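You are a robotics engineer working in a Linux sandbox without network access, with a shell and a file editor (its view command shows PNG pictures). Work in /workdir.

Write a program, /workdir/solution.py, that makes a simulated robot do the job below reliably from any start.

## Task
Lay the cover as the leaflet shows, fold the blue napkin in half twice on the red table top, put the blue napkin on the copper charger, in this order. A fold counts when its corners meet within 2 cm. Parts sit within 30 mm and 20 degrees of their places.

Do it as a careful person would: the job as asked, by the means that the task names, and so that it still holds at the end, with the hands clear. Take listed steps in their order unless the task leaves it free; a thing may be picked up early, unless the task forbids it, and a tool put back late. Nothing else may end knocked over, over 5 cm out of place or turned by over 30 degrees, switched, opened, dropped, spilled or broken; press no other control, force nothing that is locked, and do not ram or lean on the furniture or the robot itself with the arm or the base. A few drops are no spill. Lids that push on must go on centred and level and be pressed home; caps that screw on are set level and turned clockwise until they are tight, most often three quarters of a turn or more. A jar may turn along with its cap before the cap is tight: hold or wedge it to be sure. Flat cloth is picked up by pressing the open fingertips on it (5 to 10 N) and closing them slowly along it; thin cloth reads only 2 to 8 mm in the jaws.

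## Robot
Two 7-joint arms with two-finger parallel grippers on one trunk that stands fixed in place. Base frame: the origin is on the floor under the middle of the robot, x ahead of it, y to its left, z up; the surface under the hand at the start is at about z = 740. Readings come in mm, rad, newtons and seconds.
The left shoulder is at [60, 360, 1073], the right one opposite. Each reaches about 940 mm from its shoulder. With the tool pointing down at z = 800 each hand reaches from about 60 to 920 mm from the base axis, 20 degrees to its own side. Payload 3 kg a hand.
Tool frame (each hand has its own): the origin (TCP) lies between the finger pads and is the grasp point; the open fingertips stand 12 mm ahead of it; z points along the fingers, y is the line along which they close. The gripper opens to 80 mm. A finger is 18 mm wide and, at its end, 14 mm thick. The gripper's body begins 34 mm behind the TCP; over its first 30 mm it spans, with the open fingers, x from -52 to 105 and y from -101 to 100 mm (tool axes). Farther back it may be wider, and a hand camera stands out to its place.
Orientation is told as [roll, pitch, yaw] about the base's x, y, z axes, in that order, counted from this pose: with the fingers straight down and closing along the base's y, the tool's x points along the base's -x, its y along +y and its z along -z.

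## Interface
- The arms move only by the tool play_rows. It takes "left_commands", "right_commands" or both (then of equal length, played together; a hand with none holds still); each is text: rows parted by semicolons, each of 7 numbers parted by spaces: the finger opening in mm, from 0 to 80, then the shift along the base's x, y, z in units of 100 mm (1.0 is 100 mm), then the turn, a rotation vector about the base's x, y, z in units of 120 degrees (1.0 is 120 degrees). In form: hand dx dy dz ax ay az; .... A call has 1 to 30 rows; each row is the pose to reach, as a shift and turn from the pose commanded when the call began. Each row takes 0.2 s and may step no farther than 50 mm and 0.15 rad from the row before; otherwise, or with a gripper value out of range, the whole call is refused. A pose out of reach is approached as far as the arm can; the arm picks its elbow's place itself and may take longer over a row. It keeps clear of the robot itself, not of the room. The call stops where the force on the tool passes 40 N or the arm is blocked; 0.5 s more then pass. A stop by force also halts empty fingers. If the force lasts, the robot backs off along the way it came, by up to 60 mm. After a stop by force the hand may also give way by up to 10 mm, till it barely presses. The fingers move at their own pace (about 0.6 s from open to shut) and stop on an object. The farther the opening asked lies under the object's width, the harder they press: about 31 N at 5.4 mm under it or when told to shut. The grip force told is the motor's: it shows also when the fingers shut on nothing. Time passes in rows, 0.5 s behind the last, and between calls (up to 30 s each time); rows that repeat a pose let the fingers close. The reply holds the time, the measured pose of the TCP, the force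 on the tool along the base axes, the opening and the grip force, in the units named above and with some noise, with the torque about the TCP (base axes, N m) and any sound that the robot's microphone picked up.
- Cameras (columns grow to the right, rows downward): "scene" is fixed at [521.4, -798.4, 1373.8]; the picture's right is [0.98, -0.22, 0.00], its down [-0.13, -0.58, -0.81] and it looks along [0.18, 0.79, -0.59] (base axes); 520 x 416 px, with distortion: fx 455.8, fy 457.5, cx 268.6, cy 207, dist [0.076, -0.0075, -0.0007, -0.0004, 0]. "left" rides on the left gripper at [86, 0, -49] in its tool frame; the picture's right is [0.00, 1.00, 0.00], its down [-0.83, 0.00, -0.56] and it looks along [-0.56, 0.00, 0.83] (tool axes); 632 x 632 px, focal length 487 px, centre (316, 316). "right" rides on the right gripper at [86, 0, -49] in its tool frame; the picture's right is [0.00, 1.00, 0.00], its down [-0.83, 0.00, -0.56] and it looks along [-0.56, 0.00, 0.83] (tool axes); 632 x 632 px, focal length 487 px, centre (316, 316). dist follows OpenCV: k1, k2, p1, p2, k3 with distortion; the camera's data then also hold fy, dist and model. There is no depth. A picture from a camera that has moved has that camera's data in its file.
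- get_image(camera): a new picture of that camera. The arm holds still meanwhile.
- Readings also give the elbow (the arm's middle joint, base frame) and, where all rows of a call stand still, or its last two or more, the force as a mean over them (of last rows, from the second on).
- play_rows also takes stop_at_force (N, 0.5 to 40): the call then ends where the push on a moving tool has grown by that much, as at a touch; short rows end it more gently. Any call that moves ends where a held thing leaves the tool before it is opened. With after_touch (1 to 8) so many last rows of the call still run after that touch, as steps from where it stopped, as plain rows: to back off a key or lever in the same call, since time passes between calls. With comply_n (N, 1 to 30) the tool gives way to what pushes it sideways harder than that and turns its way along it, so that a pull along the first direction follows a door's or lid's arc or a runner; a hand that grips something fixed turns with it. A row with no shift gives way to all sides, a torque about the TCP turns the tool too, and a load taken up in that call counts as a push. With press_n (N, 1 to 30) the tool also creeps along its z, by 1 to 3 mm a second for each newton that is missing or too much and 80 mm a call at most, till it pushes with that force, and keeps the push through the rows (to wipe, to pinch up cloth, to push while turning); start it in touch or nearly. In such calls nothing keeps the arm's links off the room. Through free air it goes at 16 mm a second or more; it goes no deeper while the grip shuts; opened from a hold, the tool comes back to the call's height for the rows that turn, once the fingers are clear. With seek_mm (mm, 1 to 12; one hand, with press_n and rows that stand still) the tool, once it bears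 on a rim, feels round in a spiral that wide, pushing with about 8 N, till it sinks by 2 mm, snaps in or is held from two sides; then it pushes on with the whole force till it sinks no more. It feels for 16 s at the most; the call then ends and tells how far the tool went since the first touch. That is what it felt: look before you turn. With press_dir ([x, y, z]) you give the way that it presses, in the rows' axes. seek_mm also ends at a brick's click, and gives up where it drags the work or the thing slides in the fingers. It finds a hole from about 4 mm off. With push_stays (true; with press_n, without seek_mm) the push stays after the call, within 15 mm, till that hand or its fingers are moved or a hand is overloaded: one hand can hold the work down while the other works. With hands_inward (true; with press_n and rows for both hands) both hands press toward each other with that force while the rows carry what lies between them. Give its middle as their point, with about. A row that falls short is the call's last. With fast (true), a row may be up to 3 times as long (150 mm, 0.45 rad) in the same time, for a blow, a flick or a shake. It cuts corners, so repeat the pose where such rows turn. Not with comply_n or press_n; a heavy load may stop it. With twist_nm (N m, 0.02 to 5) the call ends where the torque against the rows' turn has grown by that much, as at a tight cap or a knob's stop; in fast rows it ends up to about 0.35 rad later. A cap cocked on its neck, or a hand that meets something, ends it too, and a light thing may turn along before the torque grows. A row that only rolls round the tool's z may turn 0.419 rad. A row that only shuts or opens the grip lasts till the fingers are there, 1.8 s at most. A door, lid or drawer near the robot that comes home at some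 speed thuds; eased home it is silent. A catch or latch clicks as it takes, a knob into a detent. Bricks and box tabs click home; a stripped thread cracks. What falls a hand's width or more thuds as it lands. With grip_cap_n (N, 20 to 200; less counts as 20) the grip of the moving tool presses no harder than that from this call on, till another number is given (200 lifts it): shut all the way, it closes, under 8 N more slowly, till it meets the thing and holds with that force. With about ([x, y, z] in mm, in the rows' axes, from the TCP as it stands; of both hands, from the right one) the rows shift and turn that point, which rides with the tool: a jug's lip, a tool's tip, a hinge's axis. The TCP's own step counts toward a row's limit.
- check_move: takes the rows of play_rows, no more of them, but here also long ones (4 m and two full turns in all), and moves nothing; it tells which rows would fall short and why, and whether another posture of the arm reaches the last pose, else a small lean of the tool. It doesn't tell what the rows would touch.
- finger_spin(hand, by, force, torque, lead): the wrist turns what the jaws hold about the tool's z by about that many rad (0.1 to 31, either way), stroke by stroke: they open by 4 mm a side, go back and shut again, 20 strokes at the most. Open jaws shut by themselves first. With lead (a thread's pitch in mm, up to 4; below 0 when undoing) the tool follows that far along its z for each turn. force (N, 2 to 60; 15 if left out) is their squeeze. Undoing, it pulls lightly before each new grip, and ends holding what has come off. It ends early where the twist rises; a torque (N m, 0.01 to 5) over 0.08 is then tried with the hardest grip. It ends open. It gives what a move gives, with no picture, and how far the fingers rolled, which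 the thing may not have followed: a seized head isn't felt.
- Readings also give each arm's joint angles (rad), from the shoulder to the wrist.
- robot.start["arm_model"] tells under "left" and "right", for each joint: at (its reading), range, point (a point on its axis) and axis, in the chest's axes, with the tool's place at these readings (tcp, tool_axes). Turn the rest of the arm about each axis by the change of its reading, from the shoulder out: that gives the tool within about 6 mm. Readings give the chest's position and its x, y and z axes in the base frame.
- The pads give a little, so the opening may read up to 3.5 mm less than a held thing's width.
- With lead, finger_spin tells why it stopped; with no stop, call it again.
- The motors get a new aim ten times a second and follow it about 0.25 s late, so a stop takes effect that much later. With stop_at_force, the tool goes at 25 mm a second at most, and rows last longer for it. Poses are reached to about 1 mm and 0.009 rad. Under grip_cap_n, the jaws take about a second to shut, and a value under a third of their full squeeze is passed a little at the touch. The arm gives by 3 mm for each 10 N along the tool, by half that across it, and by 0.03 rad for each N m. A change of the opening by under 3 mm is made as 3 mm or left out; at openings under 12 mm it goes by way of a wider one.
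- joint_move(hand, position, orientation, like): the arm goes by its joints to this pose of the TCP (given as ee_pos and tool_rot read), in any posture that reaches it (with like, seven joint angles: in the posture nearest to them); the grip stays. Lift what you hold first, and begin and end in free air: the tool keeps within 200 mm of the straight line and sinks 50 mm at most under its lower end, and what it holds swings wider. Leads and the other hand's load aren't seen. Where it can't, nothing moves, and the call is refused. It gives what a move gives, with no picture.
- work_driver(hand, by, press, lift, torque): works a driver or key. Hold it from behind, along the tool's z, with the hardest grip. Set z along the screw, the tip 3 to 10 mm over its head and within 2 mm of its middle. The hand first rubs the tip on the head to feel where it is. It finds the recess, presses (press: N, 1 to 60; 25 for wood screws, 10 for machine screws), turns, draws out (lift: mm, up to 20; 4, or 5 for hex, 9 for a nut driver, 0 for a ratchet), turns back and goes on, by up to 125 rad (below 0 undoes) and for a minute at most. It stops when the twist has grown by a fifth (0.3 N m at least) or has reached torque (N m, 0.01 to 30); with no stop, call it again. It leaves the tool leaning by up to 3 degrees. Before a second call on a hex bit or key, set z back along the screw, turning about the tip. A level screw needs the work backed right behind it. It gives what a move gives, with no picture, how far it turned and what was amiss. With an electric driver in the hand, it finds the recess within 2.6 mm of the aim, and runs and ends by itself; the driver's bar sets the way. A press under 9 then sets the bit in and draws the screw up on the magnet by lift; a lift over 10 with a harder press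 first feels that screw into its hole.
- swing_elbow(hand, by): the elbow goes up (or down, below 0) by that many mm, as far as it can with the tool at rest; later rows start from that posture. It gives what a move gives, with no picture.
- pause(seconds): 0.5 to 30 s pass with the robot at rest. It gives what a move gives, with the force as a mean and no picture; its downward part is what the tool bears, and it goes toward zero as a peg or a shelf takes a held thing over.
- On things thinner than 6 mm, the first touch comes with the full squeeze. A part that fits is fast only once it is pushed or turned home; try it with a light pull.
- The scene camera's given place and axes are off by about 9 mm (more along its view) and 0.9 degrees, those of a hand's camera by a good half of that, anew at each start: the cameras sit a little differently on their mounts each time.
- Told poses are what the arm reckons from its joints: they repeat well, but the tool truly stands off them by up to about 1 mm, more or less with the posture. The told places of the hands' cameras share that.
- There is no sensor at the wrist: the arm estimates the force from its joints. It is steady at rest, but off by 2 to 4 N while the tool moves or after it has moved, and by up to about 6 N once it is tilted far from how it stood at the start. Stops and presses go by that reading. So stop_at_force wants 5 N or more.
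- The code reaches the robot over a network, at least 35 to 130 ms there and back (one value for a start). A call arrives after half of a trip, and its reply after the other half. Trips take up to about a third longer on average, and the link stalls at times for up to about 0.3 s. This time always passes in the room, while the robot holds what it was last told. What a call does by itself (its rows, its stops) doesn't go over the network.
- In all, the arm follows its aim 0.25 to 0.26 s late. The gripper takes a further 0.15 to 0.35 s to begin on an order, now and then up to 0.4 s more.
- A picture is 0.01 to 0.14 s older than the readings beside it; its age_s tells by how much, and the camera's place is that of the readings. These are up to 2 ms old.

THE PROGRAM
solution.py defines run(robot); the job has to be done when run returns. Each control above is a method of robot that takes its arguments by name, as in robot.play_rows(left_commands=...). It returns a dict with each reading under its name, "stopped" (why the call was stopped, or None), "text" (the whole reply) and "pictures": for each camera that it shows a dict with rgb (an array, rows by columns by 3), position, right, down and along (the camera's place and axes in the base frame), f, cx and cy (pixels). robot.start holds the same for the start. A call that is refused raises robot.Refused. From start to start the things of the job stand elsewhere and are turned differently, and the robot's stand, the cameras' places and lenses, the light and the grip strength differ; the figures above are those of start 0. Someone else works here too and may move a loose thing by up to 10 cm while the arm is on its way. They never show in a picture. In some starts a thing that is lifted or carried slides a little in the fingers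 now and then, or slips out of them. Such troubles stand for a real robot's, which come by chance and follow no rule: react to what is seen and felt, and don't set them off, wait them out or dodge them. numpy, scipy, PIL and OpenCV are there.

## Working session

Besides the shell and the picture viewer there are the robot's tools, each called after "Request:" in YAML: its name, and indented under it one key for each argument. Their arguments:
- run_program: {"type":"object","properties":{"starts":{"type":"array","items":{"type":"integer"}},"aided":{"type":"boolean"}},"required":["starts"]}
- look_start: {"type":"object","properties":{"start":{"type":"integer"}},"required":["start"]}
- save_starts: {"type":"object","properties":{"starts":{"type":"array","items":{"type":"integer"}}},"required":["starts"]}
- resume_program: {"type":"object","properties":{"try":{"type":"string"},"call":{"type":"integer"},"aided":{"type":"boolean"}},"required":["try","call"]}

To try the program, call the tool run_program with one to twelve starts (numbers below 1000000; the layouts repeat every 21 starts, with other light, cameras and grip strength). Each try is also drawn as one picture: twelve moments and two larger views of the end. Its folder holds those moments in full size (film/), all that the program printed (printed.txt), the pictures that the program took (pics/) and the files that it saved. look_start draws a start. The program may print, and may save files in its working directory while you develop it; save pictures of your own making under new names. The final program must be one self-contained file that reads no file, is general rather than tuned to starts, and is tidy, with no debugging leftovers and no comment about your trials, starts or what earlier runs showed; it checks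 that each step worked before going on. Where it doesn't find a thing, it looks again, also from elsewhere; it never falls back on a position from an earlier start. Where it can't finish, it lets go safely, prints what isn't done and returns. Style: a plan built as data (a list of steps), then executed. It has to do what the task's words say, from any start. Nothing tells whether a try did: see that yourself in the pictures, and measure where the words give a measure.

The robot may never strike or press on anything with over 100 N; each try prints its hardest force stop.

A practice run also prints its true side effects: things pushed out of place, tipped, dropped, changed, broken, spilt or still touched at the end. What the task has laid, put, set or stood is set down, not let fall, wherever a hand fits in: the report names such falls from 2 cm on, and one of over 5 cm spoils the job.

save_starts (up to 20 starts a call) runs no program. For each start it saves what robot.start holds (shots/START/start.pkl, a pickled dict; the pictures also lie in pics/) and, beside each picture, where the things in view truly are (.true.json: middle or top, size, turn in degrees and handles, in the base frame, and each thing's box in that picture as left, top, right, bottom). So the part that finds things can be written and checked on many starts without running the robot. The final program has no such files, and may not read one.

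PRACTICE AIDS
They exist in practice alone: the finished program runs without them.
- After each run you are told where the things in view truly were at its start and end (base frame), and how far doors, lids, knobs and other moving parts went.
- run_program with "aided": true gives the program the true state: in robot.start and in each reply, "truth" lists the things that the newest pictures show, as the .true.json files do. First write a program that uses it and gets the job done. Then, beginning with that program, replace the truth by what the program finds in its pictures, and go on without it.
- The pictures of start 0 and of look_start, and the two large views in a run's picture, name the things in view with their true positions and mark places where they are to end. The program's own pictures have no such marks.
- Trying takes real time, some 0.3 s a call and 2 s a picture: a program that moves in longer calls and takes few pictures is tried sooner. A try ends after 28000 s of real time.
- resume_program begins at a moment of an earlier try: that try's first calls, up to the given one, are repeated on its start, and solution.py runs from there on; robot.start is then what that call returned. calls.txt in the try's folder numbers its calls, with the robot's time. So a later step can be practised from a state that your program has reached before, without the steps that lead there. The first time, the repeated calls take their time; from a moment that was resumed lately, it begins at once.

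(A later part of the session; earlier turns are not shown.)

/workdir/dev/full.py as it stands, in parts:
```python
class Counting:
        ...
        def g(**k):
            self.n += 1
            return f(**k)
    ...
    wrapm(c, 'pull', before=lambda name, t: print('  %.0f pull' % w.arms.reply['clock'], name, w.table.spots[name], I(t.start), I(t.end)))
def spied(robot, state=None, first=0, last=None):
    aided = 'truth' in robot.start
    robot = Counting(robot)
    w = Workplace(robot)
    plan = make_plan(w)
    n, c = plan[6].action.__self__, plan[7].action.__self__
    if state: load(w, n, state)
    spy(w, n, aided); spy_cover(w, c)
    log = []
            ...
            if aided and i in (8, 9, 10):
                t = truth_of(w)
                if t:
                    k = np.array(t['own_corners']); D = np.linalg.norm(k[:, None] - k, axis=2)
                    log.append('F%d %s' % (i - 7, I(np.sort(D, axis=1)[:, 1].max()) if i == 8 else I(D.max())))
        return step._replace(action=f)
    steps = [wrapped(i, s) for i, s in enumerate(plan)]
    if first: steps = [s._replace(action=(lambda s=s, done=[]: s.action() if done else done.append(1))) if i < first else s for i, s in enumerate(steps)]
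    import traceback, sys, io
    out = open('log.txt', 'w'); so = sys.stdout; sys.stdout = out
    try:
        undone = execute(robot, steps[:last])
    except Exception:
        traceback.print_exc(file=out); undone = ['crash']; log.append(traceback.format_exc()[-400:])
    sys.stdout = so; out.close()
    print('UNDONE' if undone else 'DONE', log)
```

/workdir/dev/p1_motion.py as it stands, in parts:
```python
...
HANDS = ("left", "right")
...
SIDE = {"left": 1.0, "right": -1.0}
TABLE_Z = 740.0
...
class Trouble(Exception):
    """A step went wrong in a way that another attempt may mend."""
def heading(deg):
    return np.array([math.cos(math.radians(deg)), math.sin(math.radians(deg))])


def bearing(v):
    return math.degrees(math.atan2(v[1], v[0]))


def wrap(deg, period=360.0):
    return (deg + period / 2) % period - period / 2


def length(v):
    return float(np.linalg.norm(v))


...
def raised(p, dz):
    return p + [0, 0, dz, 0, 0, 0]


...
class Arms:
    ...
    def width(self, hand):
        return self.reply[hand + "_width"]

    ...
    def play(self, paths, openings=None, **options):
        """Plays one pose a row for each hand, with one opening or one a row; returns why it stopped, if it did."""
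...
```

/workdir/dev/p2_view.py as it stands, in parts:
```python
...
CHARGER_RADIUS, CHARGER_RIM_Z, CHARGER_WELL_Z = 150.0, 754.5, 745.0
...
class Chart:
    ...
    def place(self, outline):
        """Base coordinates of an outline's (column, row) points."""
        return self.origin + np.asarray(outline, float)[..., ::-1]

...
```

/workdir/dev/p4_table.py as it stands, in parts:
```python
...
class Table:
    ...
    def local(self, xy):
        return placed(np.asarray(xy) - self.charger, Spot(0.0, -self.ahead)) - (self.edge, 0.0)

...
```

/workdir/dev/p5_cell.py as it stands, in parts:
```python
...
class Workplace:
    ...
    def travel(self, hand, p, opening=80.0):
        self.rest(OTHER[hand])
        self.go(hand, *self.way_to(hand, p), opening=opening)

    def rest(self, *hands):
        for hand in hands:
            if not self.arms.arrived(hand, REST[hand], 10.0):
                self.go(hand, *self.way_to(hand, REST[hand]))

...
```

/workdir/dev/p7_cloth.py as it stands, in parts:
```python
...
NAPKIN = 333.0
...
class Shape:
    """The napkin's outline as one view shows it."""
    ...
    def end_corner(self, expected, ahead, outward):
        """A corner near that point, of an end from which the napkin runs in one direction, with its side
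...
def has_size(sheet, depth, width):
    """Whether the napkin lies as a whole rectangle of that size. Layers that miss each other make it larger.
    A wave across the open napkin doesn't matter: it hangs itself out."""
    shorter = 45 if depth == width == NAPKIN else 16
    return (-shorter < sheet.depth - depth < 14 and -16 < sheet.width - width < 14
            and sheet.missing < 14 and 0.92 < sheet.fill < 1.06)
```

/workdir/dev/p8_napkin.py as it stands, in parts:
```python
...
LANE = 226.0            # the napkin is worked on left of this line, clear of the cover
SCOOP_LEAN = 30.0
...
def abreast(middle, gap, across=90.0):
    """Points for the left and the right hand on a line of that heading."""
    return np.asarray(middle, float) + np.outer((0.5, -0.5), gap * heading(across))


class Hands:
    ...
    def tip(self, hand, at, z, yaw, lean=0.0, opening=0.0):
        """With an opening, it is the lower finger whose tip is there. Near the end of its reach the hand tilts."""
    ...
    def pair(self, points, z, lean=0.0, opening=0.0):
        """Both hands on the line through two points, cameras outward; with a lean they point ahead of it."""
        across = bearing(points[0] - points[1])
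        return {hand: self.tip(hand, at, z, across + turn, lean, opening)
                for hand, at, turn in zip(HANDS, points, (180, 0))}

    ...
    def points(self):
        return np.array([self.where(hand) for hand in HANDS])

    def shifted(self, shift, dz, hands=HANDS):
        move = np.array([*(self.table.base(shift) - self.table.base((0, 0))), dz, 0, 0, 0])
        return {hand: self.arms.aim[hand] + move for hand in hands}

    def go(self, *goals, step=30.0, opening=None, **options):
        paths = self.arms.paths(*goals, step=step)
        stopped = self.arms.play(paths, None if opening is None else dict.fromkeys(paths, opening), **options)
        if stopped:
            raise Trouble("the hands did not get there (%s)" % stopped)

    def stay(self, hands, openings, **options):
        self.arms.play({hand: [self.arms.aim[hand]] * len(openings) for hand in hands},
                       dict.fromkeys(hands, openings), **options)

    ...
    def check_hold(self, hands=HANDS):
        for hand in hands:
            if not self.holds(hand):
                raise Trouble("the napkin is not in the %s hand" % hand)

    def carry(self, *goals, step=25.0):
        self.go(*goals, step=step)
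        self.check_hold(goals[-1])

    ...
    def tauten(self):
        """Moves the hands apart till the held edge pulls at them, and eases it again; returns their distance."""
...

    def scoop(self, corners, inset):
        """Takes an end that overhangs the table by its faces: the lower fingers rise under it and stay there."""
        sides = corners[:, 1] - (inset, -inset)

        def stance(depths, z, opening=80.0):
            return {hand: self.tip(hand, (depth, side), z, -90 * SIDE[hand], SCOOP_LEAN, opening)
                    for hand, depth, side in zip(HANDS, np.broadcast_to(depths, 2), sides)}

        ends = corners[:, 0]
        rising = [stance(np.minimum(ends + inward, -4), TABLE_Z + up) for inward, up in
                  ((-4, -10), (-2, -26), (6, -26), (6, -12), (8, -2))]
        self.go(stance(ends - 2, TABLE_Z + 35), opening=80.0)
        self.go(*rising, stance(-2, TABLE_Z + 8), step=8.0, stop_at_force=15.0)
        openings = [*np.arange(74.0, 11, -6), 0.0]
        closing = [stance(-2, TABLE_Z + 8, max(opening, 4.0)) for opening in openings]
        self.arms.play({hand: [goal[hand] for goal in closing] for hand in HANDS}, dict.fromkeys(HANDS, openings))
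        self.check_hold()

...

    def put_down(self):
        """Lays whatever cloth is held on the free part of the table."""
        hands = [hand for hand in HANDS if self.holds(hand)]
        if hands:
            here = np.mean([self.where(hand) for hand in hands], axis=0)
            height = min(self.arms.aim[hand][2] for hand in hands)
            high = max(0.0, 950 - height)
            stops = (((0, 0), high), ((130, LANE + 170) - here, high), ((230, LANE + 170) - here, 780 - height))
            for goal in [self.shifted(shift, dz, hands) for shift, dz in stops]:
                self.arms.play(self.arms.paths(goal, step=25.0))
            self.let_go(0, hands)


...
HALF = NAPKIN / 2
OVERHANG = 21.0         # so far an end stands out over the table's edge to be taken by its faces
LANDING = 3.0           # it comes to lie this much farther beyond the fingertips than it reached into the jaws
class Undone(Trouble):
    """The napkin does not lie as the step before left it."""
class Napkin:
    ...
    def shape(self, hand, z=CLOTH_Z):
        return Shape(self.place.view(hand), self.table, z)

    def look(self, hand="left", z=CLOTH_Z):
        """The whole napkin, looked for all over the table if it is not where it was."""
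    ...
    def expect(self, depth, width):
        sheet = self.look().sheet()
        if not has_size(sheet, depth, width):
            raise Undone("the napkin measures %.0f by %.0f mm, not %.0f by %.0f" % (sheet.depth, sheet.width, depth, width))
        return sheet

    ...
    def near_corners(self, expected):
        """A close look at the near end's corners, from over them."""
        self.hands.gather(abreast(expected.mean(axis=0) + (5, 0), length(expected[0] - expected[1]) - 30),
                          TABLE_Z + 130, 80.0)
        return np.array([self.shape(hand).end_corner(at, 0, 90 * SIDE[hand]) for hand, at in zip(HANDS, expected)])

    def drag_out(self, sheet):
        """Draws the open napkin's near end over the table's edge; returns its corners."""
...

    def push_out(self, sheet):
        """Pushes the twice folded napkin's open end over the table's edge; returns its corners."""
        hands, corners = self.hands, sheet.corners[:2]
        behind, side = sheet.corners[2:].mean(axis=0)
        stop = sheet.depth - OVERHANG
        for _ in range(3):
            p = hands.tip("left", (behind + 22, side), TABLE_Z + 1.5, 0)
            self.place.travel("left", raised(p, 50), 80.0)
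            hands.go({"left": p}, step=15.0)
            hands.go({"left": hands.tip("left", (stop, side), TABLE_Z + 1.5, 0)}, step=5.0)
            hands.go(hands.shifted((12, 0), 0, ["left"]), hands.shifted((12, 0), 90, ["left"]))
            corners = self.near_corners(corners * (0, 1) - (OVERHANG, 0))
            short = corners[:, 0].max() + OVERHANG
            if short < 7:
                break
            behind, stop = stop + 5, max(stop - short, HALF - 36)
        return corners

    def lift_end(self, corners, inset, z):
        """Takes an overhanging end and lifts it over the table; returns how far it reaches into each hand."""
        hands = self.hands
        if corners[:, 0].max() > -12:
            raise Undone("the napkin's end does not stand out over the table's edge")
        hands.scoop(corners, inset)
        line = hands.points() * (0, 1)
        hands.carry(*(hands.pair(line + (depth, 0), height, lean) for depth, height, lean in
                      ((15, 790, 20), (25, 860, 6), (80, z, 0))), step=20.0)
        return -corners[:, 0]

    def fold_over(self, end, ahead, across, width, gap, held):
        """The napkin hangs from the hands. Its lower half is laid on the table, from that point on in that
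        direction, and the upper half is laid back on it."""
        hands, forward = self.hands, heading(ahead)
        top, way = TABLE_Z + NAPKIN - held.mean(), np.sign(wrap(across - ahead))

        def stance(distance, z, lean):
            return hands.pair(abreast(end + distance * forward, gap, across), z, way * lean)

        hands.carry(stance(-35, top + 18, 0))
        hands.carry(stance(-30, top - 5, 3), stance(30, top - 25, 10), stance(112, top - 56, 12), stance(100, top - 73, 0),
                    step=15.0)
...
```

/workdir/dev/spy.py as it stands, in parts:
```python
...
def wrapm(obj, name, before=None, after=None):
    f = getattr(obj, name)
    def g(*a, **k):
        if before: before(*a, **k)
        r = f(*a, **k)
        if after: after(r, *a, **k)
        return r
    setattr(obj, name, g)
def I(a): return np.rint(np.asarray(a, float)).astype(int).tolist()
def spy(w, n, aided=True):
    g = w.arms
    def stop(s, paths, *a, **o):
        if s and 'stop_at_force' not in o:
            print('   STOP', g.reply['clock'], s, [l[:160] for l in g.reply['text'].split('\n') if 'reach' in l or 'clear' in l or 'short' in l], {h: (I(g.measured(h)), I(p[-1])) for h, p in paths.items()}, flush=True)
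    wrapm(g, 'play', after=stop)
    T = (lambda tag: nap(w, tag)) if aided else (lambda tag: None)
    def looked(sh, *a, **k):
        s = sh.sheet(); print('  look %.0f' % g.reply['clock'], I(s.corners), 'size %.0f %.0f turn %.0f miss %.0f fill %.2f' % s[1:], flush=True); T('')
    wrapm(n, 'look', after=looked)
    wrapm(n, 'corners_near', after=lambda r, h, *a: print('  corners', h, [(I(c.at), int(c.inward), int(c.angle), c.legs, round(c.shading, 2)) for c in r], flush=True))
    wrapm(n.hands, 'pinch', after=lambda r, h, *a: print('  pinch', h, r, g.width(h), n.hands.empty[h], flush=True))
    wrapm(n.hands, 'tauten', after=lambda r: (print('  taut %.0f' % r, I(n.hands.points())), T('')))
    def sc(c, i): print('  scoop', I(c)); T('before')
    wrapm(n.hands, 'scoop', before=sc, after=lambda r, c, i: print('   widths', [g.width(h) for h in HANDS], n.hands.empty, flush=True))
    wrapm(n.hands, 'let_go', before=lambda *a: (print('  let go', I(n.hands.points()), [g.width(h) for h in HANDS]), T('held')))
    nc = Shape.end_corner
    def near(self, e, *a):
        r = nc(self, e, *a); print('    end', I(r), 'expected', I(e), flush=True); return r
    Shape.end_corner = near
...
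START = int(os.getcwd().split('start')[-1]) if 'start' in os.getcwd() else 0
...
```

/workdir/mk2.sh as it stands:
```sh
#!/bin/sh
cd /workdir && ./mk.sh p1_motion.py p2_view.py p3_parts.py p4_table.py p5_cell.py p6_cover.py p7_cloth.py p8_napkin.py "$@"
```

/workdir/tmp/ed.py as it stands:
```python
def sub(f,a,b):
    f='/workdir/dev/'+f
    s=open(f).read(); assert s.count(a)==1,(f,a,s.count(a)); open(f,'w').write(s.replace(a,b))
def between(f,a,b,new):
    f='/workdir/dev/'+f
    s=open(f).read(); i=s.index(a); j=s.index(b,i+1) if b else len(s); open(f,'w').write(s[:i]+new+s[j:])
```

```bash
cd /workdir; for s in 0 2 7; do echo "######## $s"; sed -n '/== 6/,$p' runs/060_start$s/log.txt | awk '/== 6/{c++} c<2' | cut -c1-230; done
```

```text
######## 0
== 6 spread the napkin  call 147 T 252
  look 260 [[34, 456], [21, 296], [184, 267], [234, 460]] size 181 180 turn -8 miss 33 fill 0.94
    T 260  [[167, 474, 2], [221, 344, 1], [187, 274, 1], [53, 397, 1]] open 0.29 top 56 sides [137, 140, 78, 181] max 200
  corners left [([219, 340], 165, 95, [40, 40], 0.1), ([187, 274], 141, 80, [30, 75], 0.01), ([217, 402], -169, 74, [22, 30], 0.05), ([228, 419], 125, 68, [16, 22], 0.07), ([45, 313], 85, 63, [30, 40], 0.03)]
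  corners left [([323, 372], -164, 94, [30, 75], 0.02), ([197, 429], -66, 111, [16, 40], 0.17), ([182, 242], 123, 86, [40, 55], 0.02)]
  pinch left True 2.1 0.0
  corners right [([175, 239], 119, 86, [75, 75], 0.02), ([87, 266], 37, 108, [16, 75], 0.13)]
  pinch right True 2.1 0.0
  taut 307 [[100, 546], [100, 239]]
    T 326  [[85, 559, 31], [104, 564, 310], [105, 226, 312], [116, 257, 37]] open 0.05 top 338 sides [304, 279, 338, 276] max 436
  let go [[305, 539], [305, 246]] [2.1, 2.1]
    T 334 held [[16, 566, 4], [317, 556, 30], [317, 233, 33], [22, 239, 4]] open 0.88 top 51 sides [327, 302, 323, 296] max 449
  look 347 [[19, 564], [20, 237], [325, 222], [335, 563]] size 310 334 turn -2 miss 10 fill 0.95
    T 347  [[16, 566, 4], [338, 554, 1], [329, 232, 1], [22, 239, 4]] open 0.91 top 26 sides [327, 322, 322, 307] max 457
== 7 check the cover before folding  call 202 T 347
== 8 fold the napkin in half  call 205 T 353
  look 359 [[19, 564], [20, 237], [326, 223], [335, 563]] size 311 334 turn -2 miss 10 fill 0.95
    T 359  [[16, 566, 4], [338, 554, 1], [329, 232, 1], [22, 239, 4]] open 0.91 top 26 sides [327, 322, 322, 307] max 457
    end [-20, 562] expected [-19, 564]
    end [-16, 237] expected [-19, 237]
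  scoop [[-20, 562], [-16, 237]]
    T 374 before [[-22, 566, 1], [313, 559, 1], [313, 230, 1], [-17, 239, -3]] open 0.98 top 8 sides [327, 335, 329, 330] max 474
   widths [1.8, 1.8] {'left': 0.0, 'right': 0.0}
  taut 281 [[80, 540], [80, 259]]
    T 400  [[85, 566, 361], [77, 564, 25], [70, 235, 25], [79, 235, 356]] open 0.06 top 361 sides [331, 336, 329, 331] max 471
    end [308, 254] expected [312, 256]
    end [-21, 263] expected [-21, 256]
  let go [[284, 277], [3, 282]] [1.8, 1.8]
    T 419 held [[311, 267, 37], [306, 253, 1], [-22, 259, -6], [-21, 273, 30]] open 0.5 top 37 sides [332, 38, 328, 38] max 335
  look 435 [[-23, 421], [-21, 259], [310, 253], [315, 416]] size 334 162 turn -1 miss 6 fill 0.98
    T 435  [[310, 253, 1], [306, 252, 1], [-21, 258, -9], [-19, 262, -6]] open 0.5 top 11 sides [329, 4, 327, 5] max 331
== 9 fold it in half again  call 248 T 435
  look 436 [[-23, 421], [-21, 259], [310, 253], [315, 416]] size 335 162 turn -1 miss 6 fill 0.98
    T 436  [[310, 253, 1], [306, 252, 1], [-21, 258, -9], [-19, 262, -6]] open 0.5 top 11 sides [329, 4, 327, 5] max 331
    end [-23, 418] expected [-23, 421]
    end [-24, 261] expected [-21, 259]
  scoop [[-23, 418], [-24, 261]]
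    T 444 before [[310, 253, 1], [306, 252, 1], [-21, 258, -9], [-19, 262, -6]] open 0.5 top 11 sides [329, 4, 327, 5] max 331
   widths [2.1, 2.1] {'left': 0.0, 'right': 0.0}
  taut 127 [[80, 403], [80, 276]]
    T 467  [[88, 250, 27], [80, 259, 24], [80, 258, 359], [80, 264, 361]] open 0.05 top 361 sides [334, 12, 335, 6] max 337
    end [25, 411] expected [22, 423]
    end [17, 255] expected [22, 256]
  let go [[50, 396], [45, 269]] [2.4, 2.1]
    T 479 held [[48, 250, 1], [14, 259, 2], [36, 252, 35], [35, 258, 38]] open 0.26 top 38 sides [40, 35, 40, 6] max 41
  look 491 [[18, 417], [15, 250], [184, 251], [186, 419]] size 168 168 turn 0 miss 8 fill 0.98
    T 491  [[47, 251, 1], [13, 258, 1], [19, 252, 2], [22, 256, 3]] open 0.27 top 22 sides [25, 34, 8, 5] max 34
== 10 put the napkin on the charger  call 281 T 491
  look 492 [[18, 417], [15, 249], [184, 250], [186, 419]] size 168 168 turn 0 miss 8 fill 0.98
    T 492  [[47, 251, 1], [13, 258, 1], [19, 252, 2], [22, 256, 3]] open 0.27 top 22 sides [25, 34, 8, 5] max 34
    end [-24, 413] expected [-21, 417]
    end [-27, 251] expected [-21, 249]
  scoop [[-24, 413], [-27, 251]]
    T 508 before [[8, 248, 1], [-26, 255, -2], [-19, 249, -1], [-17, 253, 1]] open 0.26 top 15 sides [25, 34, 9, 4] max 34
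   widths [3.9, 2.7] {'left': 0.0, 'right': 0.0}
   STOP 523.5 fell short ['left hand out of reach, approached as far as the arm can: row 12 (row 12: the arm would meet the other arm; short by 13.0 mm and 0.0 rad)'] {'left': ([638, -29, 946, 31, 0, -90], [731, -107, 945, 36, 0, 
put the napkin on the charger: the hands did not get there (fell short)
  let go [[225, 462], [235, 330]] [2.7, 2.7]
    T 530 held [[116, 476, 1], [224, 318, 46], [226, 310, 44], [227, 314, 43]] open 0.2 top 60 sides [200, 196, 8, 4] max 203
== 10 put the napkin on the charger  call 304 T 535
  look 543 [[111, 466], [150, 309], [293, 318], [269, 490]] size 151 167 turn 9 miss 26 fill 0.91
    T 543  [[110, 475, 1], [198, 330, 11], [210, 316, 12], [236, 318, 17]] open 0.21 top 61 sides [201, 169, 18, 26] max 201
put the napkin on the charger: the napkin measures 151 by 167 mm, not 166 by 166
######## 2
== 6 spread the napkin  call 137 T 238
  look 247 [[34, 459], [19, 301], [183, 269], [234, 463]] size 182 179 turn -8 miss 33 fill 0.93
    T 247  [[168, 477, 2], [222, 346, 1], [187, 276, 1], [54, 400, 1]] open 0.29 top 56 sides [137, 141, 78, 181] max 201
  corners left [([217, 342], 166, 99, [30, 40], 0.1), ([186, 276], 141, 79, [30, 75], 0.01), ([217, 403], -169, 72, [22, 30], 0.06), ([224, 419], 118, 74, [16, 16], 0.1), ([92, 274], 47, 92, [16, 75], 0.19), ([42, 317], 82, 71, [2
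  corners left [([322, 376], -163, 95, [30, 75], 0.02), ([249, 448], 173, 96, [22, 22], 0.12), ([180, 241], 121, 84, [55, 75], 0.01)]
  pinch left True 2.3 0.0
  corners right [([177, 238], 118, 86, [75, 75], 0.01)]
  pinch right False 0.0 0.0
  corners right [([168, 233], 104, 80, [30, 75], 0.03)]
  pinch right True 2.3 0.0
  taut 299 [[100, 542], [100, 243]]
    T 330  [[86, 555, 33], [102, 559, 310], [106, 224, 313], [114, 252, 37]] open 0.06 top 338 sides [304, 277, 335, 277] max 434
  let go [[305, 535], [305, 250]] [2.3, 2.3]
    T 338 held [[19, 562, 3], [317, 552, 30], [317, 230, 33], [24, 236, 5]] open 0.88 top 50 sides [326, 299, 322, 294] max 447
  look 351 [[20, 560], [22, 233], [328, 219], [340, 560]] size 313 334 turn -2 miss 8 fill 0.95
    T 351  [[19, 562, 3], [343, 555, 1], [332, 230, 1], [24, 236, 5]] open 0.91 top 27 sides [326, 324, 325, 308] max 456
== 7 check the cover before folding  call 197 T 351
== 8 fold the napkin in half  call 200 T 356
  look 361 [[20, 560], [23, 233], [328, 219], [339, 560]] size 312 334 turn -1 miss 8 fill 0.95
    T 361  [[19, 562, 3], [343, 555, 1], [332, 230, 1], [24, 236, 5]] open 0.91 top 27 sides [326, 324, 325, 308] max 456
    end [-20, 559] expected [-19, 560]
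    end [-15, 232] expected [-19, 233]
  scoop [[-20, 559], [-15, 232]]
    T 374 before [[-21, 563, 0], [313, 558, 1], [313, 228, 1], [-17, 238, -2]] open 0.97 top 7 sides [325, 334, 330, 330] max 473
   widths [1.8, 1.8] {'left': 0.0, 'right': 0.0}
  taut 283 [[80, 537], [80, 254]]
    T 400  [[90, 562, 358], [80, 559, 23], [84, 228, 24], [86, 234, 357]] open 0.07 top 358 sides [328, 335, 331, 333] max 472
    end [307, 261] expected [312, 262]
    end [-20, 270] expected [-21, 262]
  let go [[285, 285], [2, 288]] [1.6, 1.6]
    T 419 held [[313, 276, 34], [307, 264, 1], [-21, 268, -10], [-20, 279, 31]] open 0.5 top 34 sides [333, 35, 328, 42] max 336
  look 435 [[-22, 429], [-19, 267], [311, 263], [314, 426]] size 333 163 turn -1 miss 7 fill 0.98
    T 435  [[312, 265, 1], [307, 263, 1], [-22, 267, -10], [-18, 268, -7]] open 0.5 top 10 sides [330, 5, 329, 5] max 334
== 9 fold it in half again  call 243 T 435
  look 436 [[-22, 429], [-19, 267], [311, 263], [314, 426]] size 333 162 turn -1 miss 7 fill 0.98
    T 436  [[312, 265, 1], [307, 263, 1], [-22, 267, -10], [-18, 268, -7]] open 0.5 top 10 sides [330, 5, 329, 5] max 334
    end [-25, 428] expected [-22, 429]
    end [-21, 267] expected [-19, 267]
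  scoop [[-25, 428], [-21, 267]]
    T 445 before [[312, 265, 1], [307, 263, 1], [-22, 267, -10], [-18, 268, -7]] open 0.5 top 10 sides [330, 5, 329, 5] max 334
   widths [7.8, 2.2] {'left': 0.0, 'right': 0.0}
  taut 135 [[80, 415], [80, 280]]
    T 471  [[84, 280, 28], [74, 292, 25], [80, 266, 360], [80, 272, 361]] open 0.06 top 365 sides [333, 15, 336, 6] max 336
    end [33, 443] expected [22, 430]
    end [17, 279] expected [22, 264]
  let go [[60, 427], [43, 294]] [7.8, 2.2]
    T 483 held [[31, 279, 1], [17, 289, 2], [33, 281, 35], [33, 287, 37]] open 0.25 top 40 sides [36, 17, 37, 6] max 38
  look 496 [[29, 445], [19, 278], [189, 272], [191, 441]] size 166 168 turn -1 miss 6 fill 0.98
    T 496  [[31, 279, 1], [17, 289, 1], [18, 281, 2], [20, 286, 3]] open 0.26 top 31 sides [13, 17, 8, 5] max 17
== 10 put the napkin on the charger  call 277 T 496
  look 497 [[29, 445], [19, 278], [189, 272], [192, 441]] size 167 168 turn -1 miss 7 fill 0.98
    T 497  [[31, 279, 1], [17, 289, 1], [18, 281, 2], [20, 286, 3]] open 0.26 top 31 sides [13, 17, 8, 5] max 17
    end [-21, 442] expected [-21, 445]
    end [-23, 276] expected [-21, 278]
  scoop [[-21, 442], [-23, 276]]
    T 511 before [[-12, 277, -8], [-23, 287, -16], [-24, 280, -13], [-22, 284, -10]] open 0.26 top 25 sides [12, 16, 7, 5] max 16
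   widths [2.5, 2.6] {'left': 0.0, 'right': 0.0}
   STOP 527.6 fell short ['left hand out of reach, approached as far as the arm can: row 16 (row 16: joint 1 at its end (1 is at the shoulder); short by 11.0 mm and 0.0 rad)'] {'left': ([689, -69, 945, 34, 0, -90], [730, -106, 945
put the napkin on the charger: the hands did not get there (fell short)
  let go [[226, 466], [234, 326]] [2.5, 2.6]
    T 534 held [[117, 456, 1], [222, 329, 46], [220, 319, 50], [220, 324, 51]] open 0.19 top 51 sides [174, 170, 10, 5] max 178
== 10 put the napkin on the charger  call 300 T 538
  look 548 [[105, 468], [128, 299], [291, 319], [278, 492]] size 170 172 turn 4 miss 30 fill 0.92
    T 548  [[113, 458, 1], [278, 336, 4], [290, 323, 3], [293, 326, 3]] open 0.25 top 46 sides [223, 205, 17, 4] max 223
put the napkin on the charger: the napkin measures 170 by 172 mm, not 166 by 166
######## 7
== 6 spread the napkin  call 147 T 269
  look 276 [[55, 465], [-2, 352], [174, 255], [240, 443]] size 188 162 turn -27 miss 26 fill 1.01
    T 276  [[168, 474, 2], [222, 343, 1], [187, 273, 1], [54, 397, 1]] open 0.29 top 56 sides [137, 141, 78, 181] max 201
  corners left [([219, 341], 165, 95, [40, 40], 0.1), ([187, 274], 141, 81, [30, 75], 0.01), ([216, 406], -166, 77, [16, 30], 0.06), ([227, 419], 123, 70, [16, 22], 0.09), ([94, 272], 56, 110, [16, 75], 0.2)]
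  corners left [([322, 373], -163, 93, [30, 75], 0.02), ([248, 445], 164, 114, [16, 22], 0.13), ([182, 241], 122, 84, [55, 75], 0.02)]
  pinch left True 2.2 0.0
  corners right [([177, 240], 120, 86, [75, 75], 0.01), ([87, 266], 35, 103, [16, 75], 0.12)]
  pinch right True 1.4 0.0
  taut 311 [[100, 548], [100, 237]]
    T 341  [[85, 557, 30], [105, 561, 310], [105, 225, 310], [96, 250, 39]] open 0.07 top 336 sides [307, 280, 336, 272] max 434
  let go [[305, 541], [305, 244]] [2.2, 1.4]
    T 348 held [[22, 579, 3], [317, 556, 30], [319, 238, 24], [11, 252, 5]] open 0.86 top 52 sides [327, 297, 318, 308] max 452
  look 364 [[22, 577], [10, 249], [329, 234], [327, 564]] size 313 329 turn -2 miss 5 fill 0.95
    T 364  [[22, 579, 3], [329, 554, 1], [331, 236, 2], [11, 252, 5]] open 0.89 top 27 sides [327, 308, 318, 320] max 461
== 7 check the cover before folding  call 203 T 364
== 8 fold the napkin in half  call 206 T 370
  look 374 [[22, 577], [10, 249], [329, 233], [328, 564]] size 313 329 turn -2 miss 5 fill 0.95
    T 374  [[22, 579, 3], [329, 554, 1], [331, 236, 2], [11, 252, 5]] open 0.89 top 27 sides [327, 308, 318, 320] max 461
    end [-20, 573] expected [-19, 577]
    end [-18, 249] expected [-19, 249]
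  scoop [[-20, 573], [-18, 249]]
    T 388 before [[-20, 576, 1], [316, 565, 1], [311, 238, 2], [-18, 252, -3]] open 0.97 top 10 sides [324, 336, 327, 329] max 473
   widths [1.8, 1.8] {'left': 0.0, 'right': 0.0}
  taut 280 [[80, 551], [80, 271]]
    T 416  [[89, 577, 358], [79, 570, 23], [88, 244, 24], [92, 254, 355]] open 0.06 top 358 sides [323, 335, 326, 331] max 471
    end [306, 252] expected [312, 256]
    end [-22, 256] expected [-21, 256]
  let go [[282, 275], [2, 276]] [1.8, 1.8]
    T 432 held [[311, 264, 34], [304, 250, 1], [-20, 252, -8], [-22, 265, 28]] open 0.49 top 34 sides [333, 36, 324, 38] max 333
  look 447 [[-27, 413], [-18, 252], [309, 254], [311, 416]] size 333 162 turn 0 miss 7 fill 0.99
    T 447  [[309, 251, 1], [304, 250, 1], [-20, 251, -11], [-18, 256, -8]] open 0.5 top 12 sides [327, 5, 324, 6] max 329
== 9 fold it in half again  call 249 T 447
  look 449 [[-27, 414], [-18, 253], [309, 254], [311, 416]] size 333 162 turn 0 miss 7 fill 0.99
    T 449  [[309, 251, 1], [304, 250, 1], [-20, 251, -11], [-18, 256, -8]] open 0.5 top 12 sides [327, 5, 324, 6] max 329
    end [-28, 412] expected [-27, 414]
    end [-23, 255] expected [-18, 253]
  scoop [[-28, 412], [-23, 255]]
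    T 455 before [[309, 251, 1], [304, 250, 1], [-20, 251, -11], [-18, 256, -8]] open 0.5 top 12 sides [327, 5, 324, 6] max 329
   widths [2.2, 2.2] {'left': 0.0, 'right': 0.0}
  taut 127 [[80, 397], [80, 270]]
    T 478  [[84, 264, 30], [70, 282, 23], [80, 252, 356], [80, 258, 364]] open 0.07 top 365 sides [334, 23, 334, 10] max 341
    end [47, 435] expected [22, 417]
    end [26, 273] expected [22, 250]
  let go [[75, 416], [54, 291]] [2.2, 2.2]
    T 489 held [[36, 273, 1], [19, 294, 4], [46, 275, 32], [42, 282, 40]] open 0.26 top 40 sides [40, 27, 43, 11] max 44
  look 502 [[43, 445], [19, 277], [194, 263], [207, 431]] size 170 169 turn -5 miss 14 fill 0.97
    T 502  [[36, 273, 1], [19, 294, 4], [34, 276, 1], [27, 284, 1]] open 0.26 top 28 sides [14, 27, 23, 10] max 27
== 10 put the napkin on the charger  call 282 T 502
  look 503 [[42, 444], [19, 276], [194, 262], [207, 430]] size 170 169 turn -5 miss 14 fill 0.97
    T 503  [[36, 273, 1], [19, 294, 4], [34, 276, 1], [27, 284, 1]] open 0.26 top 28 sides [14, 27, 23, 10] max 27
    end [-9, 432] expected [-21, 444]
    end [-27, 270] expected [-21, 276]
    end [-22, 432] expected [-21, 432]
    end [-32, 270] expected [-21, 270]
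  scoop [[-22, 432], [-32, 270]]
    T 539 before [[-18, 267, -9], [-33, 287, -18], [-23, 270, -4], [-29, 277, -7]] open 0.25 top 29 sides [15, 26, 24, 9] max 26
   widths [3.2, 2.9] {'left': 0.0, 'right': 0.0}
  let go [[145, 64], [145, -64]] [2.2, 2.9]
    T 563 held [[201, 41, 6], [143, -65, 26], [138, -79, 37], [129, -70, 45]] open 0.23 top 46 sides [137, 122, 18, 15] max 139
  look 576 [[128, 95], [106, -73], [261, -101], [296, 64]] size 164 169 turn -10 miss 12 fill 0.97
    T 576  [[201, 41, 6], [114, -62, 17], [123, -77, 6], [115, -71, 10]] open 0.25 top 27 sides [141, 135, 20, 10] max 141
== 11 check the cover at the end  call 317 T 576
== 12 take the hands away  call 319 T 577
```

```bash
cd /workdir; for s in 1 5 14; do echo "######## $s"; sed -n '/== 6/,$p' runs/060_start$s/log.txt | awk '/== 6/{c++} c<2' | cut -c1-190 | tail -n +5; done; for s in 3 4; do echo "######## $s"; sed -n '/== 9/,$p' runs/060_start$s/log.txt | awk '/== 6/{c++} c<1' | cut -c1-190; done; ls runs/060_start7/pics | sed -n '60,200p' | grep png | tr '\n' ' '
```

```text
######## 1
  corners left [([320, 370], -164, 93, [30, 75], 0.03), ([180, 243], 122, 85, [55, 75], 0.02)]
  pinch left True 1.9 0.0
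  corners right [([176, 240], 120, 86, [75, 75], 0.01)]
  pinch right True 1.9 0.0
  taut 295 [[100, 540], [100, 245]]
    T 293  [[86, 554, 17], [124, 529, 306], [108, 231, 312], [108, 246, 36]] open 0.09 top 338 sides [309, 292, 298, 276] max 437
  let go [[305, 533], [305, 252]] [1.9, 1.9]
    T 301 held [[7, 580, 3], [329, 523, 18], [317, 238, 30], [7, 252, 5]] open 0.92 top 55 sides [328, 327, 285, 311] max 462
  look 314 [[11, 580], [4, 251], [330, 236], [344, 557]] size 330 325 turn -3 miss 24 fill 0.98
    T 314  [[7, 580, 3], [334, 540, 1], [332, 236, 1], [7, 252, 5]] open 0.96 top 20 sides [328, 329, 304, 325] max 473
spread the napkin: the napkin measures 330 by 325 mm, not 333 by 333
######## 5
  corners left [([323, 369], -165, 94, [30, 75], 0.02), ([250, 447], 172, 95, [22, 22], 0.11), ([179, 242], 121, 84, [55, 55], 0.02)]
  pinch left True 1.9 0.0
  corners right [([176, 237], 118, 85, [75, 75], 0.01)]
  pinch right False 0.0 0.0
  corners right [([179, 237], 111, 79, [30, 75], 0.01)]
  pinch right True 2.4 0.0
  taut 291 [[100, 538], [100, 247]]
    T 380  [[82, 543, 17], [118, 517, 302], [107, 227, 311], [115, 245, 36]] open 0.09 top 337 sides [300, 288, 290, 275] max 432
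  let go [[305, 531], [305, 254]] [1.9, 2.4]
    T 388 held [[7, 555, 2], [315, 509, 12], [318, 234, 34], [25, 228, 5]] open 0.91 top 53 sides [327, 311, 275, 294] max 448
  look 401 [[10, 555], [23, 227], [348, 230], [344, 551]] size 329 325 turn 1 miss 19 fill 0.99
    T 401  [[7, 555, 2], [329, 525, 1], [352, 233, 1], [25, 228, 5]] open 0.97 top 16 sides [327, 323, 292, 327] max 471
spread the napkin: the napkin measures 329 by 325 mm, not 333 by 333
######## 14
  corners left [([322, 364], -165, 94, [30, 75], 0.04), ([254, 443], 167, 98, [22, 22], 0.1), ([178, 240], 120, 86, [40, 75], 0.02)]
  pinch left False 0.0 0.0
  corners left [([321, 362], -178, 98, [22, 40], 0.07), ([254, 441], 164, 100, [22, 22], 0.1), ([178, 239], 119, 84, [55, 75], 0.01)]
  pinch left True 2.3 0.0
  corners right [([176, 236], 115, 86, [75, 75], 0.01)]
  pinch right True 0.9 0.0
spread the napkin: the napkin's edge does not come taut
  let go [[230, 556], [230, 236]] [2.3, 0.9]
    T 360 held [[203, 545, 1], [246, 578, 19], [175, 511, 1], [90, 484, 0]] open 0.24 top 70 sides [128, 57, 99, 89] max 183
######## 3
== 9 fold it in half again  call 242 T 438
  look 439 [[-21, 427], [-17, 264], [310, 263], [311, 424]] size 330 162 turn -0 miss 7 fill 0.98
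    T 439  [[309, 261, 1], [304, 260, 1], [-22, 264, -16], [-17, 264, -9]] open 0.49 top 10 sides [326, 5, 326, 8] max 331
    end [-25, 424] expected [-21, 427]
    end [-21, 267] expected [-17, 264]
  scoop [[-25, 424], [-21, 267]]
    T 446 before [[309, 261, 1], [304, 260, 1], [-22, 264, -16], [-17, 264, -9]] open 0.49 top 10 sides [326, 5, 326, 8] max 331
   widths [1.8, 2.2] {'left': 0.0, 'right': 0.0}
  taut 123 [[80, 407], [80, 284]]
    T 470  [[86, 256, 27], [75, 260, 24], [80, 267, 358], [81, 266, 360]] open 0.06 top 360 sides [333, 11, 334, 2] max 336
    end [36, 419] expected [22, 429]
    end [37, 258] expected [22, 262]
  let go [[64, 400], [61, 277]] [1.8, 2.2]
    T 483 held [[42, 256, 4], [35, 262, 3], [53, 261, 34], [53, 259, 36]] open 0.25 top 37 sides [34, 8, 35, 2] max 37
  look 495 [[4, 427], [7, 255], [189, 262], [186, 432]] size 182 171 turn 1 miss 9 fill 0.97
    T 495  [[41, 254, 1], [34, 261, 1], [5, 261, 1], [4, 272, 3]] open 0.28 top 16 sides [40, 9, 29, 11] max 40
fold it in half again: the napkin measures 182 by 171 mm, not 166 by 166
######## 4
== 9 fold it in half again  call 249 T 435
  look 436 [[-22, 424], [-21, 261], [308, 252], [314, 415]] size 333 163 turn -2 miss 7 fill 0.97
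    T 436  [[310, 253, 1], [303, 250, 1], [-21, 259, -13], [-18, 262, -9]] open 0.5 top 9 sides [328, 7, 324, 5] max 331
    end [-23, 421] expected [-22, 424]
    end [-23, 263] expected [-21, 261]
  scoop [[-23, 421], [-23, 263]]
    T 442 before [[310, 253, 1], [303, 250, 1], [-21, 259, -13], [-18, 262, -9]] open 0.5 top 9 sides [328, 7, 324, 5] max 331
   widths [3.3, 2.2] {'left': 0.0, 'right': 0.0}
  taut 128 [[80, 406], [80, 278]]
    T 466  [[84, 277, 26], [80, 274, 26], [81, 261, 360], [81, 263, 359]] open 0.06 top 360 sides [333, 5, 334, 2] max 334
    end [57, 445] expected [22, 425]
fold it in half again: the napkin's corner is not where it should be
   STOP 479.3 fell short ['right hand out of reach, approached as far as the arm can: row 10 (row 10: the arm is stretched; short by 23.0 mm and 0.0 rad)'] {'left': ([681, 289, 781, 0, 0, -9
  let go [[230, 459], [220, 332]] [3.1, 2.2]
    T 479 held [[72, 305, 3], [68, 306, 5], [220, 315, 67], [221, 318, 67]] open 0.3 top 67 sides [162, 4, 164, 3] max 165
   STOP 486.0 fell short ['right hand out of reach, approached as far as the arm can: row 1 (row 1: the arm is stretched; short by 8.0 mm and 0.0 rad)'] {'left': ([689, 290, 786, 0, 0, -90],
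let go: the hands did not get there (fell short)
== 9 fold it in half again  call 279 T 486
  look 495 [[33, 474], [59, 306], [256, 311], [249, 478]] size 207 168 turn 2 miss 10 fill 0.96
    T 495  [[72, 305, 3], [68, 306, 5], [192, 319, 7], [199, 323, 7]] open 0.31 top 35 sides [128, 4, 124, 8] max 132
fold it in half again: the napkin measures 207 by 168 mm, not 333 by 166
097_left.png 100_left.png 102_left.png 113_left.png 117_right.png 119_right.png 129_right.png 131_right.png 134_right.png 144_right.png 148_left.png 150_left.png 160_left.png 164_right.png 166_right.png 176_right.png 180_left.png 181_scene.png 183_left.png 191_left.png 200_right.png 226_scene.png 229_scene.png 234_left.png 235_scene.png 238_right.png 241_left.png 242_scene.png 250_left.png 251_right.png 252_scene.png 267_scene.png 271_left.png 272_right.png 274_scene.png 280_left.png 281_scene.png 282_scene.png 284_left.png 285_scene.png 288_left.png 289_right.png 290_scene.png 302_scene.png 305_left.png 306_right.png 308_scene.png 313_left.png 314_scene.png 315_scene.png 317_left.png 318_scene.png 325_left.png 326_right.png 335_left.png 336_right.png 337_scene.png 344_scene.png 349_right.png 350_scene.png 351_scene.png 353_right.png 
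```

```bash
cd /workdir; grep -n -E '^(247|248|249) ' runs/060_start0/calls.txt; grep -h '^== [6-9]' runs/060_start{0,2,3,4,7}/log.txt | grep -v spread | head -20
cat > tmp/x.py <<'EOF'
exec(open('tmp/ed.py').read())
between('p8_napkin.py','    def scoop(self, corners, inset):','    def put_down(self):','''    def scoop(self, spots):
        """Takes an end that overhangs the table by its faces, each hand at its point of the rim:
        the lower fingers rise under it and stay there."""
        if max(spot[0] for spot in spots.values()) > -12:
            raise Trouble("the napkin's end does not stand out over the table's edge")

        def stance(inward, up, opening=80.0):
            return {hand: self.tip(hand, (min(end + inward, -4 if up < 0 else -2), side), TABLE_Z + up,
                                   -90 * SIDE[hand], SCOOP_LEAN, opening) for hand, (end, side) in spots.items()}

        self.go(stance(-2, 35), opening=80.0)
        self.go(*(stance(*at) for at in ((-4, -10), (-2, -26), (6, -26), (6, -12), (8, -2), (40, 8))),
                step=8.0, stop_at_force=15.0)
        openings = [*np.arange(74.0, 11, -6), 0.0]
        closing = [stance(40, 8, max(opening, 4.0)) for opening in openings]
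        self.arms.play({hand: [goal[hand] for goal in closing] for hand in spots}, dict.fromkeys(spots, openings))
        self.check_hold(spots)

    def let_go(self, away, hands=HANDS):
        """Opens and leaves in that direction, which lays the held end flat."""
        self.stay(hands, [22.0] * 2)
        self.go(self.shifted(30 * heading(away), 25, hands), self.shifted(30 * heading(away), 90, hands), step=12.0)

    def open_wide(self, hands=HANDS):
        """Opens, so that the held end falls flat between the fingers, and rises."""
        self.go(self.shifted((0, 0), 0, hands), opening=20.0)
        self.go(self.shifted((0, 0), 4, hands), opening=64.0)
        self.go(self.shifted((0, 0), 90, hands), step=12.0)

''')
between('p8_napkin.py','    def push_out(self, sheet):',None,'''    def push_out(self, sheet):
        """Pushes the twice folded napkin's near end over the table's edge; returns its corners."""
        hands, corners = self.hands, sheet.corners[:2]
        behind, side = sheet.corners[2:].mean(axis=0)
        stop = sheet.depth + 4 - OVERHANG
        for _ in range(3):
            p = hands.tip("left", (behind + 22, side), TABLE_Z + 0.5, 0)
            self.place.travel("left", raised(p, 50), 80.0)
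            hands.go({"left": p}, step=15.0)
            hands.go({"left": hands.tip("left", (stop, side), TABLE_Z + 0.5, 0)}, step=5.0)
            hands.go(hands.shifted((12, 0), 0, ["left"]), hands.shifted((12, 0), 90, ["left"]))
            corners = self.near_corners(corners * (0, 1) - (OVERHANG, 0))
            short = corners[:, 0].mean() + OVERHANG
            if short < 5:
                break
            behind, stop = stop + 5, max(stop - short, HALF - 36)
        return corners

    def lift_end(self, corners, inset, *rise):
        """Takes an overhanging end near its corners and lifts it; returns how far it reaches into each hand."""
        hands = self.hands
        hands.scoop(dict(zip(HANDS, corners - np.outer((inset, -inset), (0, 1)))))
        line = hands.points() * (0, 1)
        hands.carry(*(hands.pair(line + (depth, 0), height, lean) for depth, height, lean in rise), step=20.0)
        return -corners[:, 0]

    def free_corners(self, end, ahead, across, width):
        """The corners of the end that lies on the table while the hands hold up the other."""
        free = np.array([self.shape(hand).end_corner(at, ahead, across + turn)
                         for hand, at, turn in zip(HANDS, abreast(end, width, across), (0, 180))])
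        if abs(length(free[0] - free[1]) - width) > 22:
            raise Trouble("the napkin does not hang open")
        return free

    def fold_over(self, free, ahead, gap, held, path):
        """Lays the held end on the free one. The path tells distances from that end, heights and leans."""
        hands, forward = self.hands, heading(ahead)
        goal = free + np.outer(held, forward)
        end, across = free.mean(axis=0), bearing(goal[0] - goal[1])
        way = np.sign(wrap(across - ahead))
        hands.carry(*(hands.pair(abreast(end + distance * forward, gap, across), TABLE_Z + up, way * lean)
                      for distance, up, lean in path), step=12.0)
        self.middle = end + HALF / 2 * forward

    def first_fold(self):
        """Lifts the napkin by one edge, lays its lower half crosswise, with one side over the table's edge,
        and the upper half back on it."""
        hands, lane = self.hands, max(LANE + 30, self.table.local((0, 90))[1])
        depth, high = HALF - OVERHANG, TABLE_Z + NAPKIN + 8
        held = self.lift_end(self.drag_out(self.expect(NAPKIN, NAPKIN)), 28.0, (15, 790, 20), (25, 860, 6), (80, high, 0))
        gap, hang = hands.tauten(), NAPKIN - held.mean()
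        hands.carry(*(hands.pair(abreast((depth, lane + left), gap, across), high)
                      for left, across in ((80, 60), (30, 30), (-35, 0))))
        hands.carry(*(hands.pair(abreast((depth, lane + left), gap, 0), TABLE_Z + hang + up, -lean) for left, up, lean in
                      ((-35, 18, 0), (-30, -5, 3), (30, -25, 10), (112, -56, 12), (100, -73, 0))), step=15.0)
        free = self.free_corners((depth, lane), 90, 0, NAPKIN)
        self.fold_over(free, 90, gap, held, ((172, hang - 143, 15), (177, hang - 184, 15), (held.mean() + LANDING, 19, 28)))
        hands.let_go(-90)
        self.expect(NAPKIN, HALF)

    def second_fold(self):
        """Draws the napkin toward the table's edge by its near end, and lays that end on the far one."""
        hands = self.hands
        corners = self.near_corners(self.expect(NAPKIN, HALF).corners[:2])
        held = self.lift_end(corners, 17.0, (5, 790, 20), (5, 850, 6), (-15, 915, 0))
        line, back, far = hands.points() * (0, 1), -15.0, HALF + 14
        for _ in range(3):
            hands.carry(hands.pair(line + (30, 0), 905, 15), step=15.0)
            free = self.free_corners((far + 20, line[:, 1].mean()), 180, 90, HALF)
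            if free[:, 0].mean() < far + 8:
                break
            back -= free[:, 0].mean() - far
            hands.carry(hands.pair(line + (back, 0), 915, 0), step=15.0)
        self.fold_over(free, 180, length(line[0] - line[1]), held,
                       ((140, 135, 10), (70, 75, 18), (held.mean() + LANDING, 19, 20)))
        hands.open_wide()
        self.expect(HALF, HALF)

    def serve(self):
        """Takes the napkin by its fold, and draws it over the charger till it lies in the middle."""
        hands, rim = self.hands, self.push_out(self.expect(HALF, HALF)).mean(axis=0)
        middle = self.table.local(self.table.charger)

        def stance(at, z, lean):
            return {"right": hands.tip("right", at, z, 90, lean)}

        self.place.rest("left")
        hands.go(stance(rim, TABLE_Z + 120, SCOOP_LEAN))
        hands.scoop({"right": rim})
        hands.carry(stance((15, rim[1]), 790, 25), stance((40, rim[1]), 860, 15), stance((90, rim[1]), 925, 15), step=20.0)
        hands.carry(stance(middle + (20, 0), 925, 15), stance(middle + (125, 0), 925, 25))
        hang = HALF + rim[0]
        hands.carry(*(stance(middle + (ahead, 0), CHARGER_WELL_Z + up, 25) for ahead, up in
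                      ((125, hang + 14), (85, hang - 6), (45, hang - 22), (-10, 75), (-45, 35), (-HALF / 2 - rim[0] + 3, 19))), step=12.0)
        hands.open_wide(["right"])
        self.middle = middle
        sheet = self.look("right", CHARGER_WELL_Z + 6).sheet()
        if not has_size(sheet, HALF, HALF) or length(sheet.corners.mean(axis=0) - middle) > 25:
            raise Undone("the napkin does not lie folded in the middle of the charger")
''')
sub('spy.py',"def sc(c, i): print('  scoop', I(c)); T('before')","def sc(c): print('  scoop', I(list(c.values()))); T('before')")
sub('spy.py',"after=lambda r, c, i: print('   widths', [g.width(h) for h in HANDS], n.hands.empty, flush=True))","after=lambda r, c: print('   widths', [g.width(h) for h in c], flush=True))")
sub('spy.py',"    nc = Shape.end_corner","""    wrapm(n.hands, 'open_wide', before=lambda *a: (print('  open', I(n.hands.points()), [g.width(h) for h in HANDS], [I(g.aim[h][3:]) for h in HANDS]), T('held')))
    wrapm(n, 'free_corners', after=lambda *a: T('free'))
    nc = Shape.end_corner""")
sub('full.py',"def spied(robot, state=None, first=0, last=None):","def spied(robot, state=None, first=0, last=None, once=False, echo=False):")
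sub('full.py',"    import traceback, sys, io","    if once: steps = [s._replace(attempts=1) if i >= 6 else s for i, s in enumerate(steps)]\n    import traceback, sys, io")
sub('full.py',"    print('UNDONE'","    if echo: print(open('log.txt').read()[-1750:])\n    print('UNDONE'")
EOF
python3 tmp/x.py
cat > dev/e16.py <<'EOF'


def run(robot):
    call = {0: 248, 2: 243, 3: 242, 4: 249, 7: 249}[START]
    spied(robot, '/workdir/runs/060_start%d/s_%d.pkl' % (START, call), 9, 11, once=True, echo=True)
EOF
./mk2.sh p9_job.py spy.py full.py e16.py
```

```text
247:247 434.8 s get_image
248:248 434.9 s get_image
249:249 435.7 s play_rows
== 7 check the cover before folding  call 202 T 347
== 8 fold the napkin in half  call 205 T 353
== 9 fold it in half again  call 248 T 435
== 7 check the cover before folding  call 197 T 351
== 8 fold the napkin in half  call 200 T 356
== 9 fold it in half again  call 243 T 435
== 7 check the cover before folding  call 196 T 351
== 8 fold the napkin in half  call 199 T 356
== 9 fold it in half again  call 242 T 438
== 7 check the cover before folding  call 200 T 344
== 8 fold the napkin in half  call 203 T 349
== 9 fold it in half again  call 249 T 435
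== 9 fold it in half again  call 279 T 486
== 7 check the cover before folding  call 203 T 364
== 8 fold the napkin in half  call 206 T 370
== 9 fold it in half again  call 249 T 447
1853 ../solution.py
```

Request:
resume_program:
  try: "runs/060_start0"
  call: 248
  aided: true

```text
start 0: the program ran to its end; ended at 474 s after 28 calls; force stops 0; side effects: none; picture: runs/061_start0/film.png
truly, at the start (base frame, mm): dessert fork middle [831.0, 275.0, 746.0], turned -92.0 degrees; dessert spoon middle [764.0, 339.0, 747.0], turned -94.0 degrees; blue shot glass middle [736.0, 136.0, 774.0], turned -62.0 degrees; pink favour box middle [856.0, -436.0, 761.0], turned -82.0 degrees; gold tea light middle [813.0, 103.0, 755.0], turned -95.0 degrees; blue napkin middle [588.0, 220.0, 758.0], its own corners [[619.0, 304.0, 742.0], [673.0, 174.0, 741.0], [638.0, 104.0, 741.0], [505.0, 228.0, 741.0]], 29% lying open; red table top top [810.0, 0.0, 740.0], turned -90.0 degrees; cover charger top [650.0, -170.0, 745.0], turned -90.0 degrees; copper charger middle [650.0, -170.0, 747.0], turned -90.0 degrees
truly, at the end (base frame, mm): dessert fork middle [629.0, 14.0, 746.0], turned -1.0 degrees; dessert spoon middle [627.0, -363.0, 747.0], turned -1.0 degrees; blue shot glass middle [797.0, -312.0, 774.0], turned -78.0 degrees; pink favour box middle [807.0, -42.0, 761.0], turned -91.0 degrees; gold tea light middle [841.0, -172.0, 755.0], turned 175.0 degrees; blue napkin middle [597.0, 209.0, 746.0], its own corners [[593.0, 94.0, 741.0], [590.0, 94.0, 741.0], [667.0, 144.0, 758.0], [660.0, 168.0, 744.0]], 25% lying open; cover charger top [650.0, -170.0, 745.0], turned -90.0 degrees; copper charger middle [650.0, -170.0,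 747.0], turned -90.0 degrees; leaflet middle [1000.0, 53.0, 873.0], turned -81.0 degrees
], [-24, 278]]
    T 444 before [[310, 253, 1], [306, 252, 1], [-21, 258, -9], [-19, 262, -6]] open 0.5 top 11 sides [329, 4, 327, 5] max 331
   widths [2.1, 2.1]
    end [197, 412] expected [200, 423]
    end [190, 254] expected [200, 256]
    T 459 free [[190, 252, 1], [187, 250, 1], [25, 261, 183], [25, 267, 186]] open 0.26 top 186 sides [248, 3, 243, 6] max 248
    end [184, 412] expected [200, 423]
    end [178, 254] expected [200, 256]
    T 462 free [[178, 252, 1], [175, 251, 1], [25, 261, 183], [25, 267, 185]] open 0.25 top 185 sides [239, 3, 236, 6] max 239
   STOP 467.9 fell short ['left hand out of reach, approached as far as the arm can: row 12 (row 12: the arm would meet the other arm; short by 9.0 mm and 0.017 rad)'] {'left': ([562, 224, 832, -17, 0, -93], [613, 224, 770, -20, 0, -93]), 'right': ([563, 102, 826, 18, 0, 87], [607, 101, 770, 20, 0, 87])}
fold it in half again: the hands did not get there (fell short)
   STOP 471.7 fell short ['right hand out of reach, approached as far as the arm can: row 2 (row 2: the arm is stretched; short by 10.0 mm and 0.0 rad)'] {'left': ([610, 287, 914, -17, 0, -93], [685, 287, 786, -17, 0, -93]), 'right': ([606, 164, 916, 18, 0, 87], [686, 164, 780, 18, 0, 87])}
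  let go [[154, 458], [151, 334]] [2.1, 2.1]
    T 472 held [[142, 264, 1], [139, 264, 1], [156, 317, 182], [157, 323, 183]] open 0.2 top 183 sides [191, 3, 189, 6] max 192
   STOP 473.9 fell short ['right hand out of reach, approached as far as the arm can: row 1 (row 1: the arm is stretched; short by 9.0 mm and 0.0 rad)'] {'left': ([617, 288, 920, -17, 0, -93], [640, 287, 1004, -17, 0, -93]), 'right': ([606, 164, 917, 18, 0, 87], [636, 164, 1006, 18, 0, 87])}
let go: the hands did not get there (fell short)

UNDONE ['9@468 the hands did not get there (fell short)']
```

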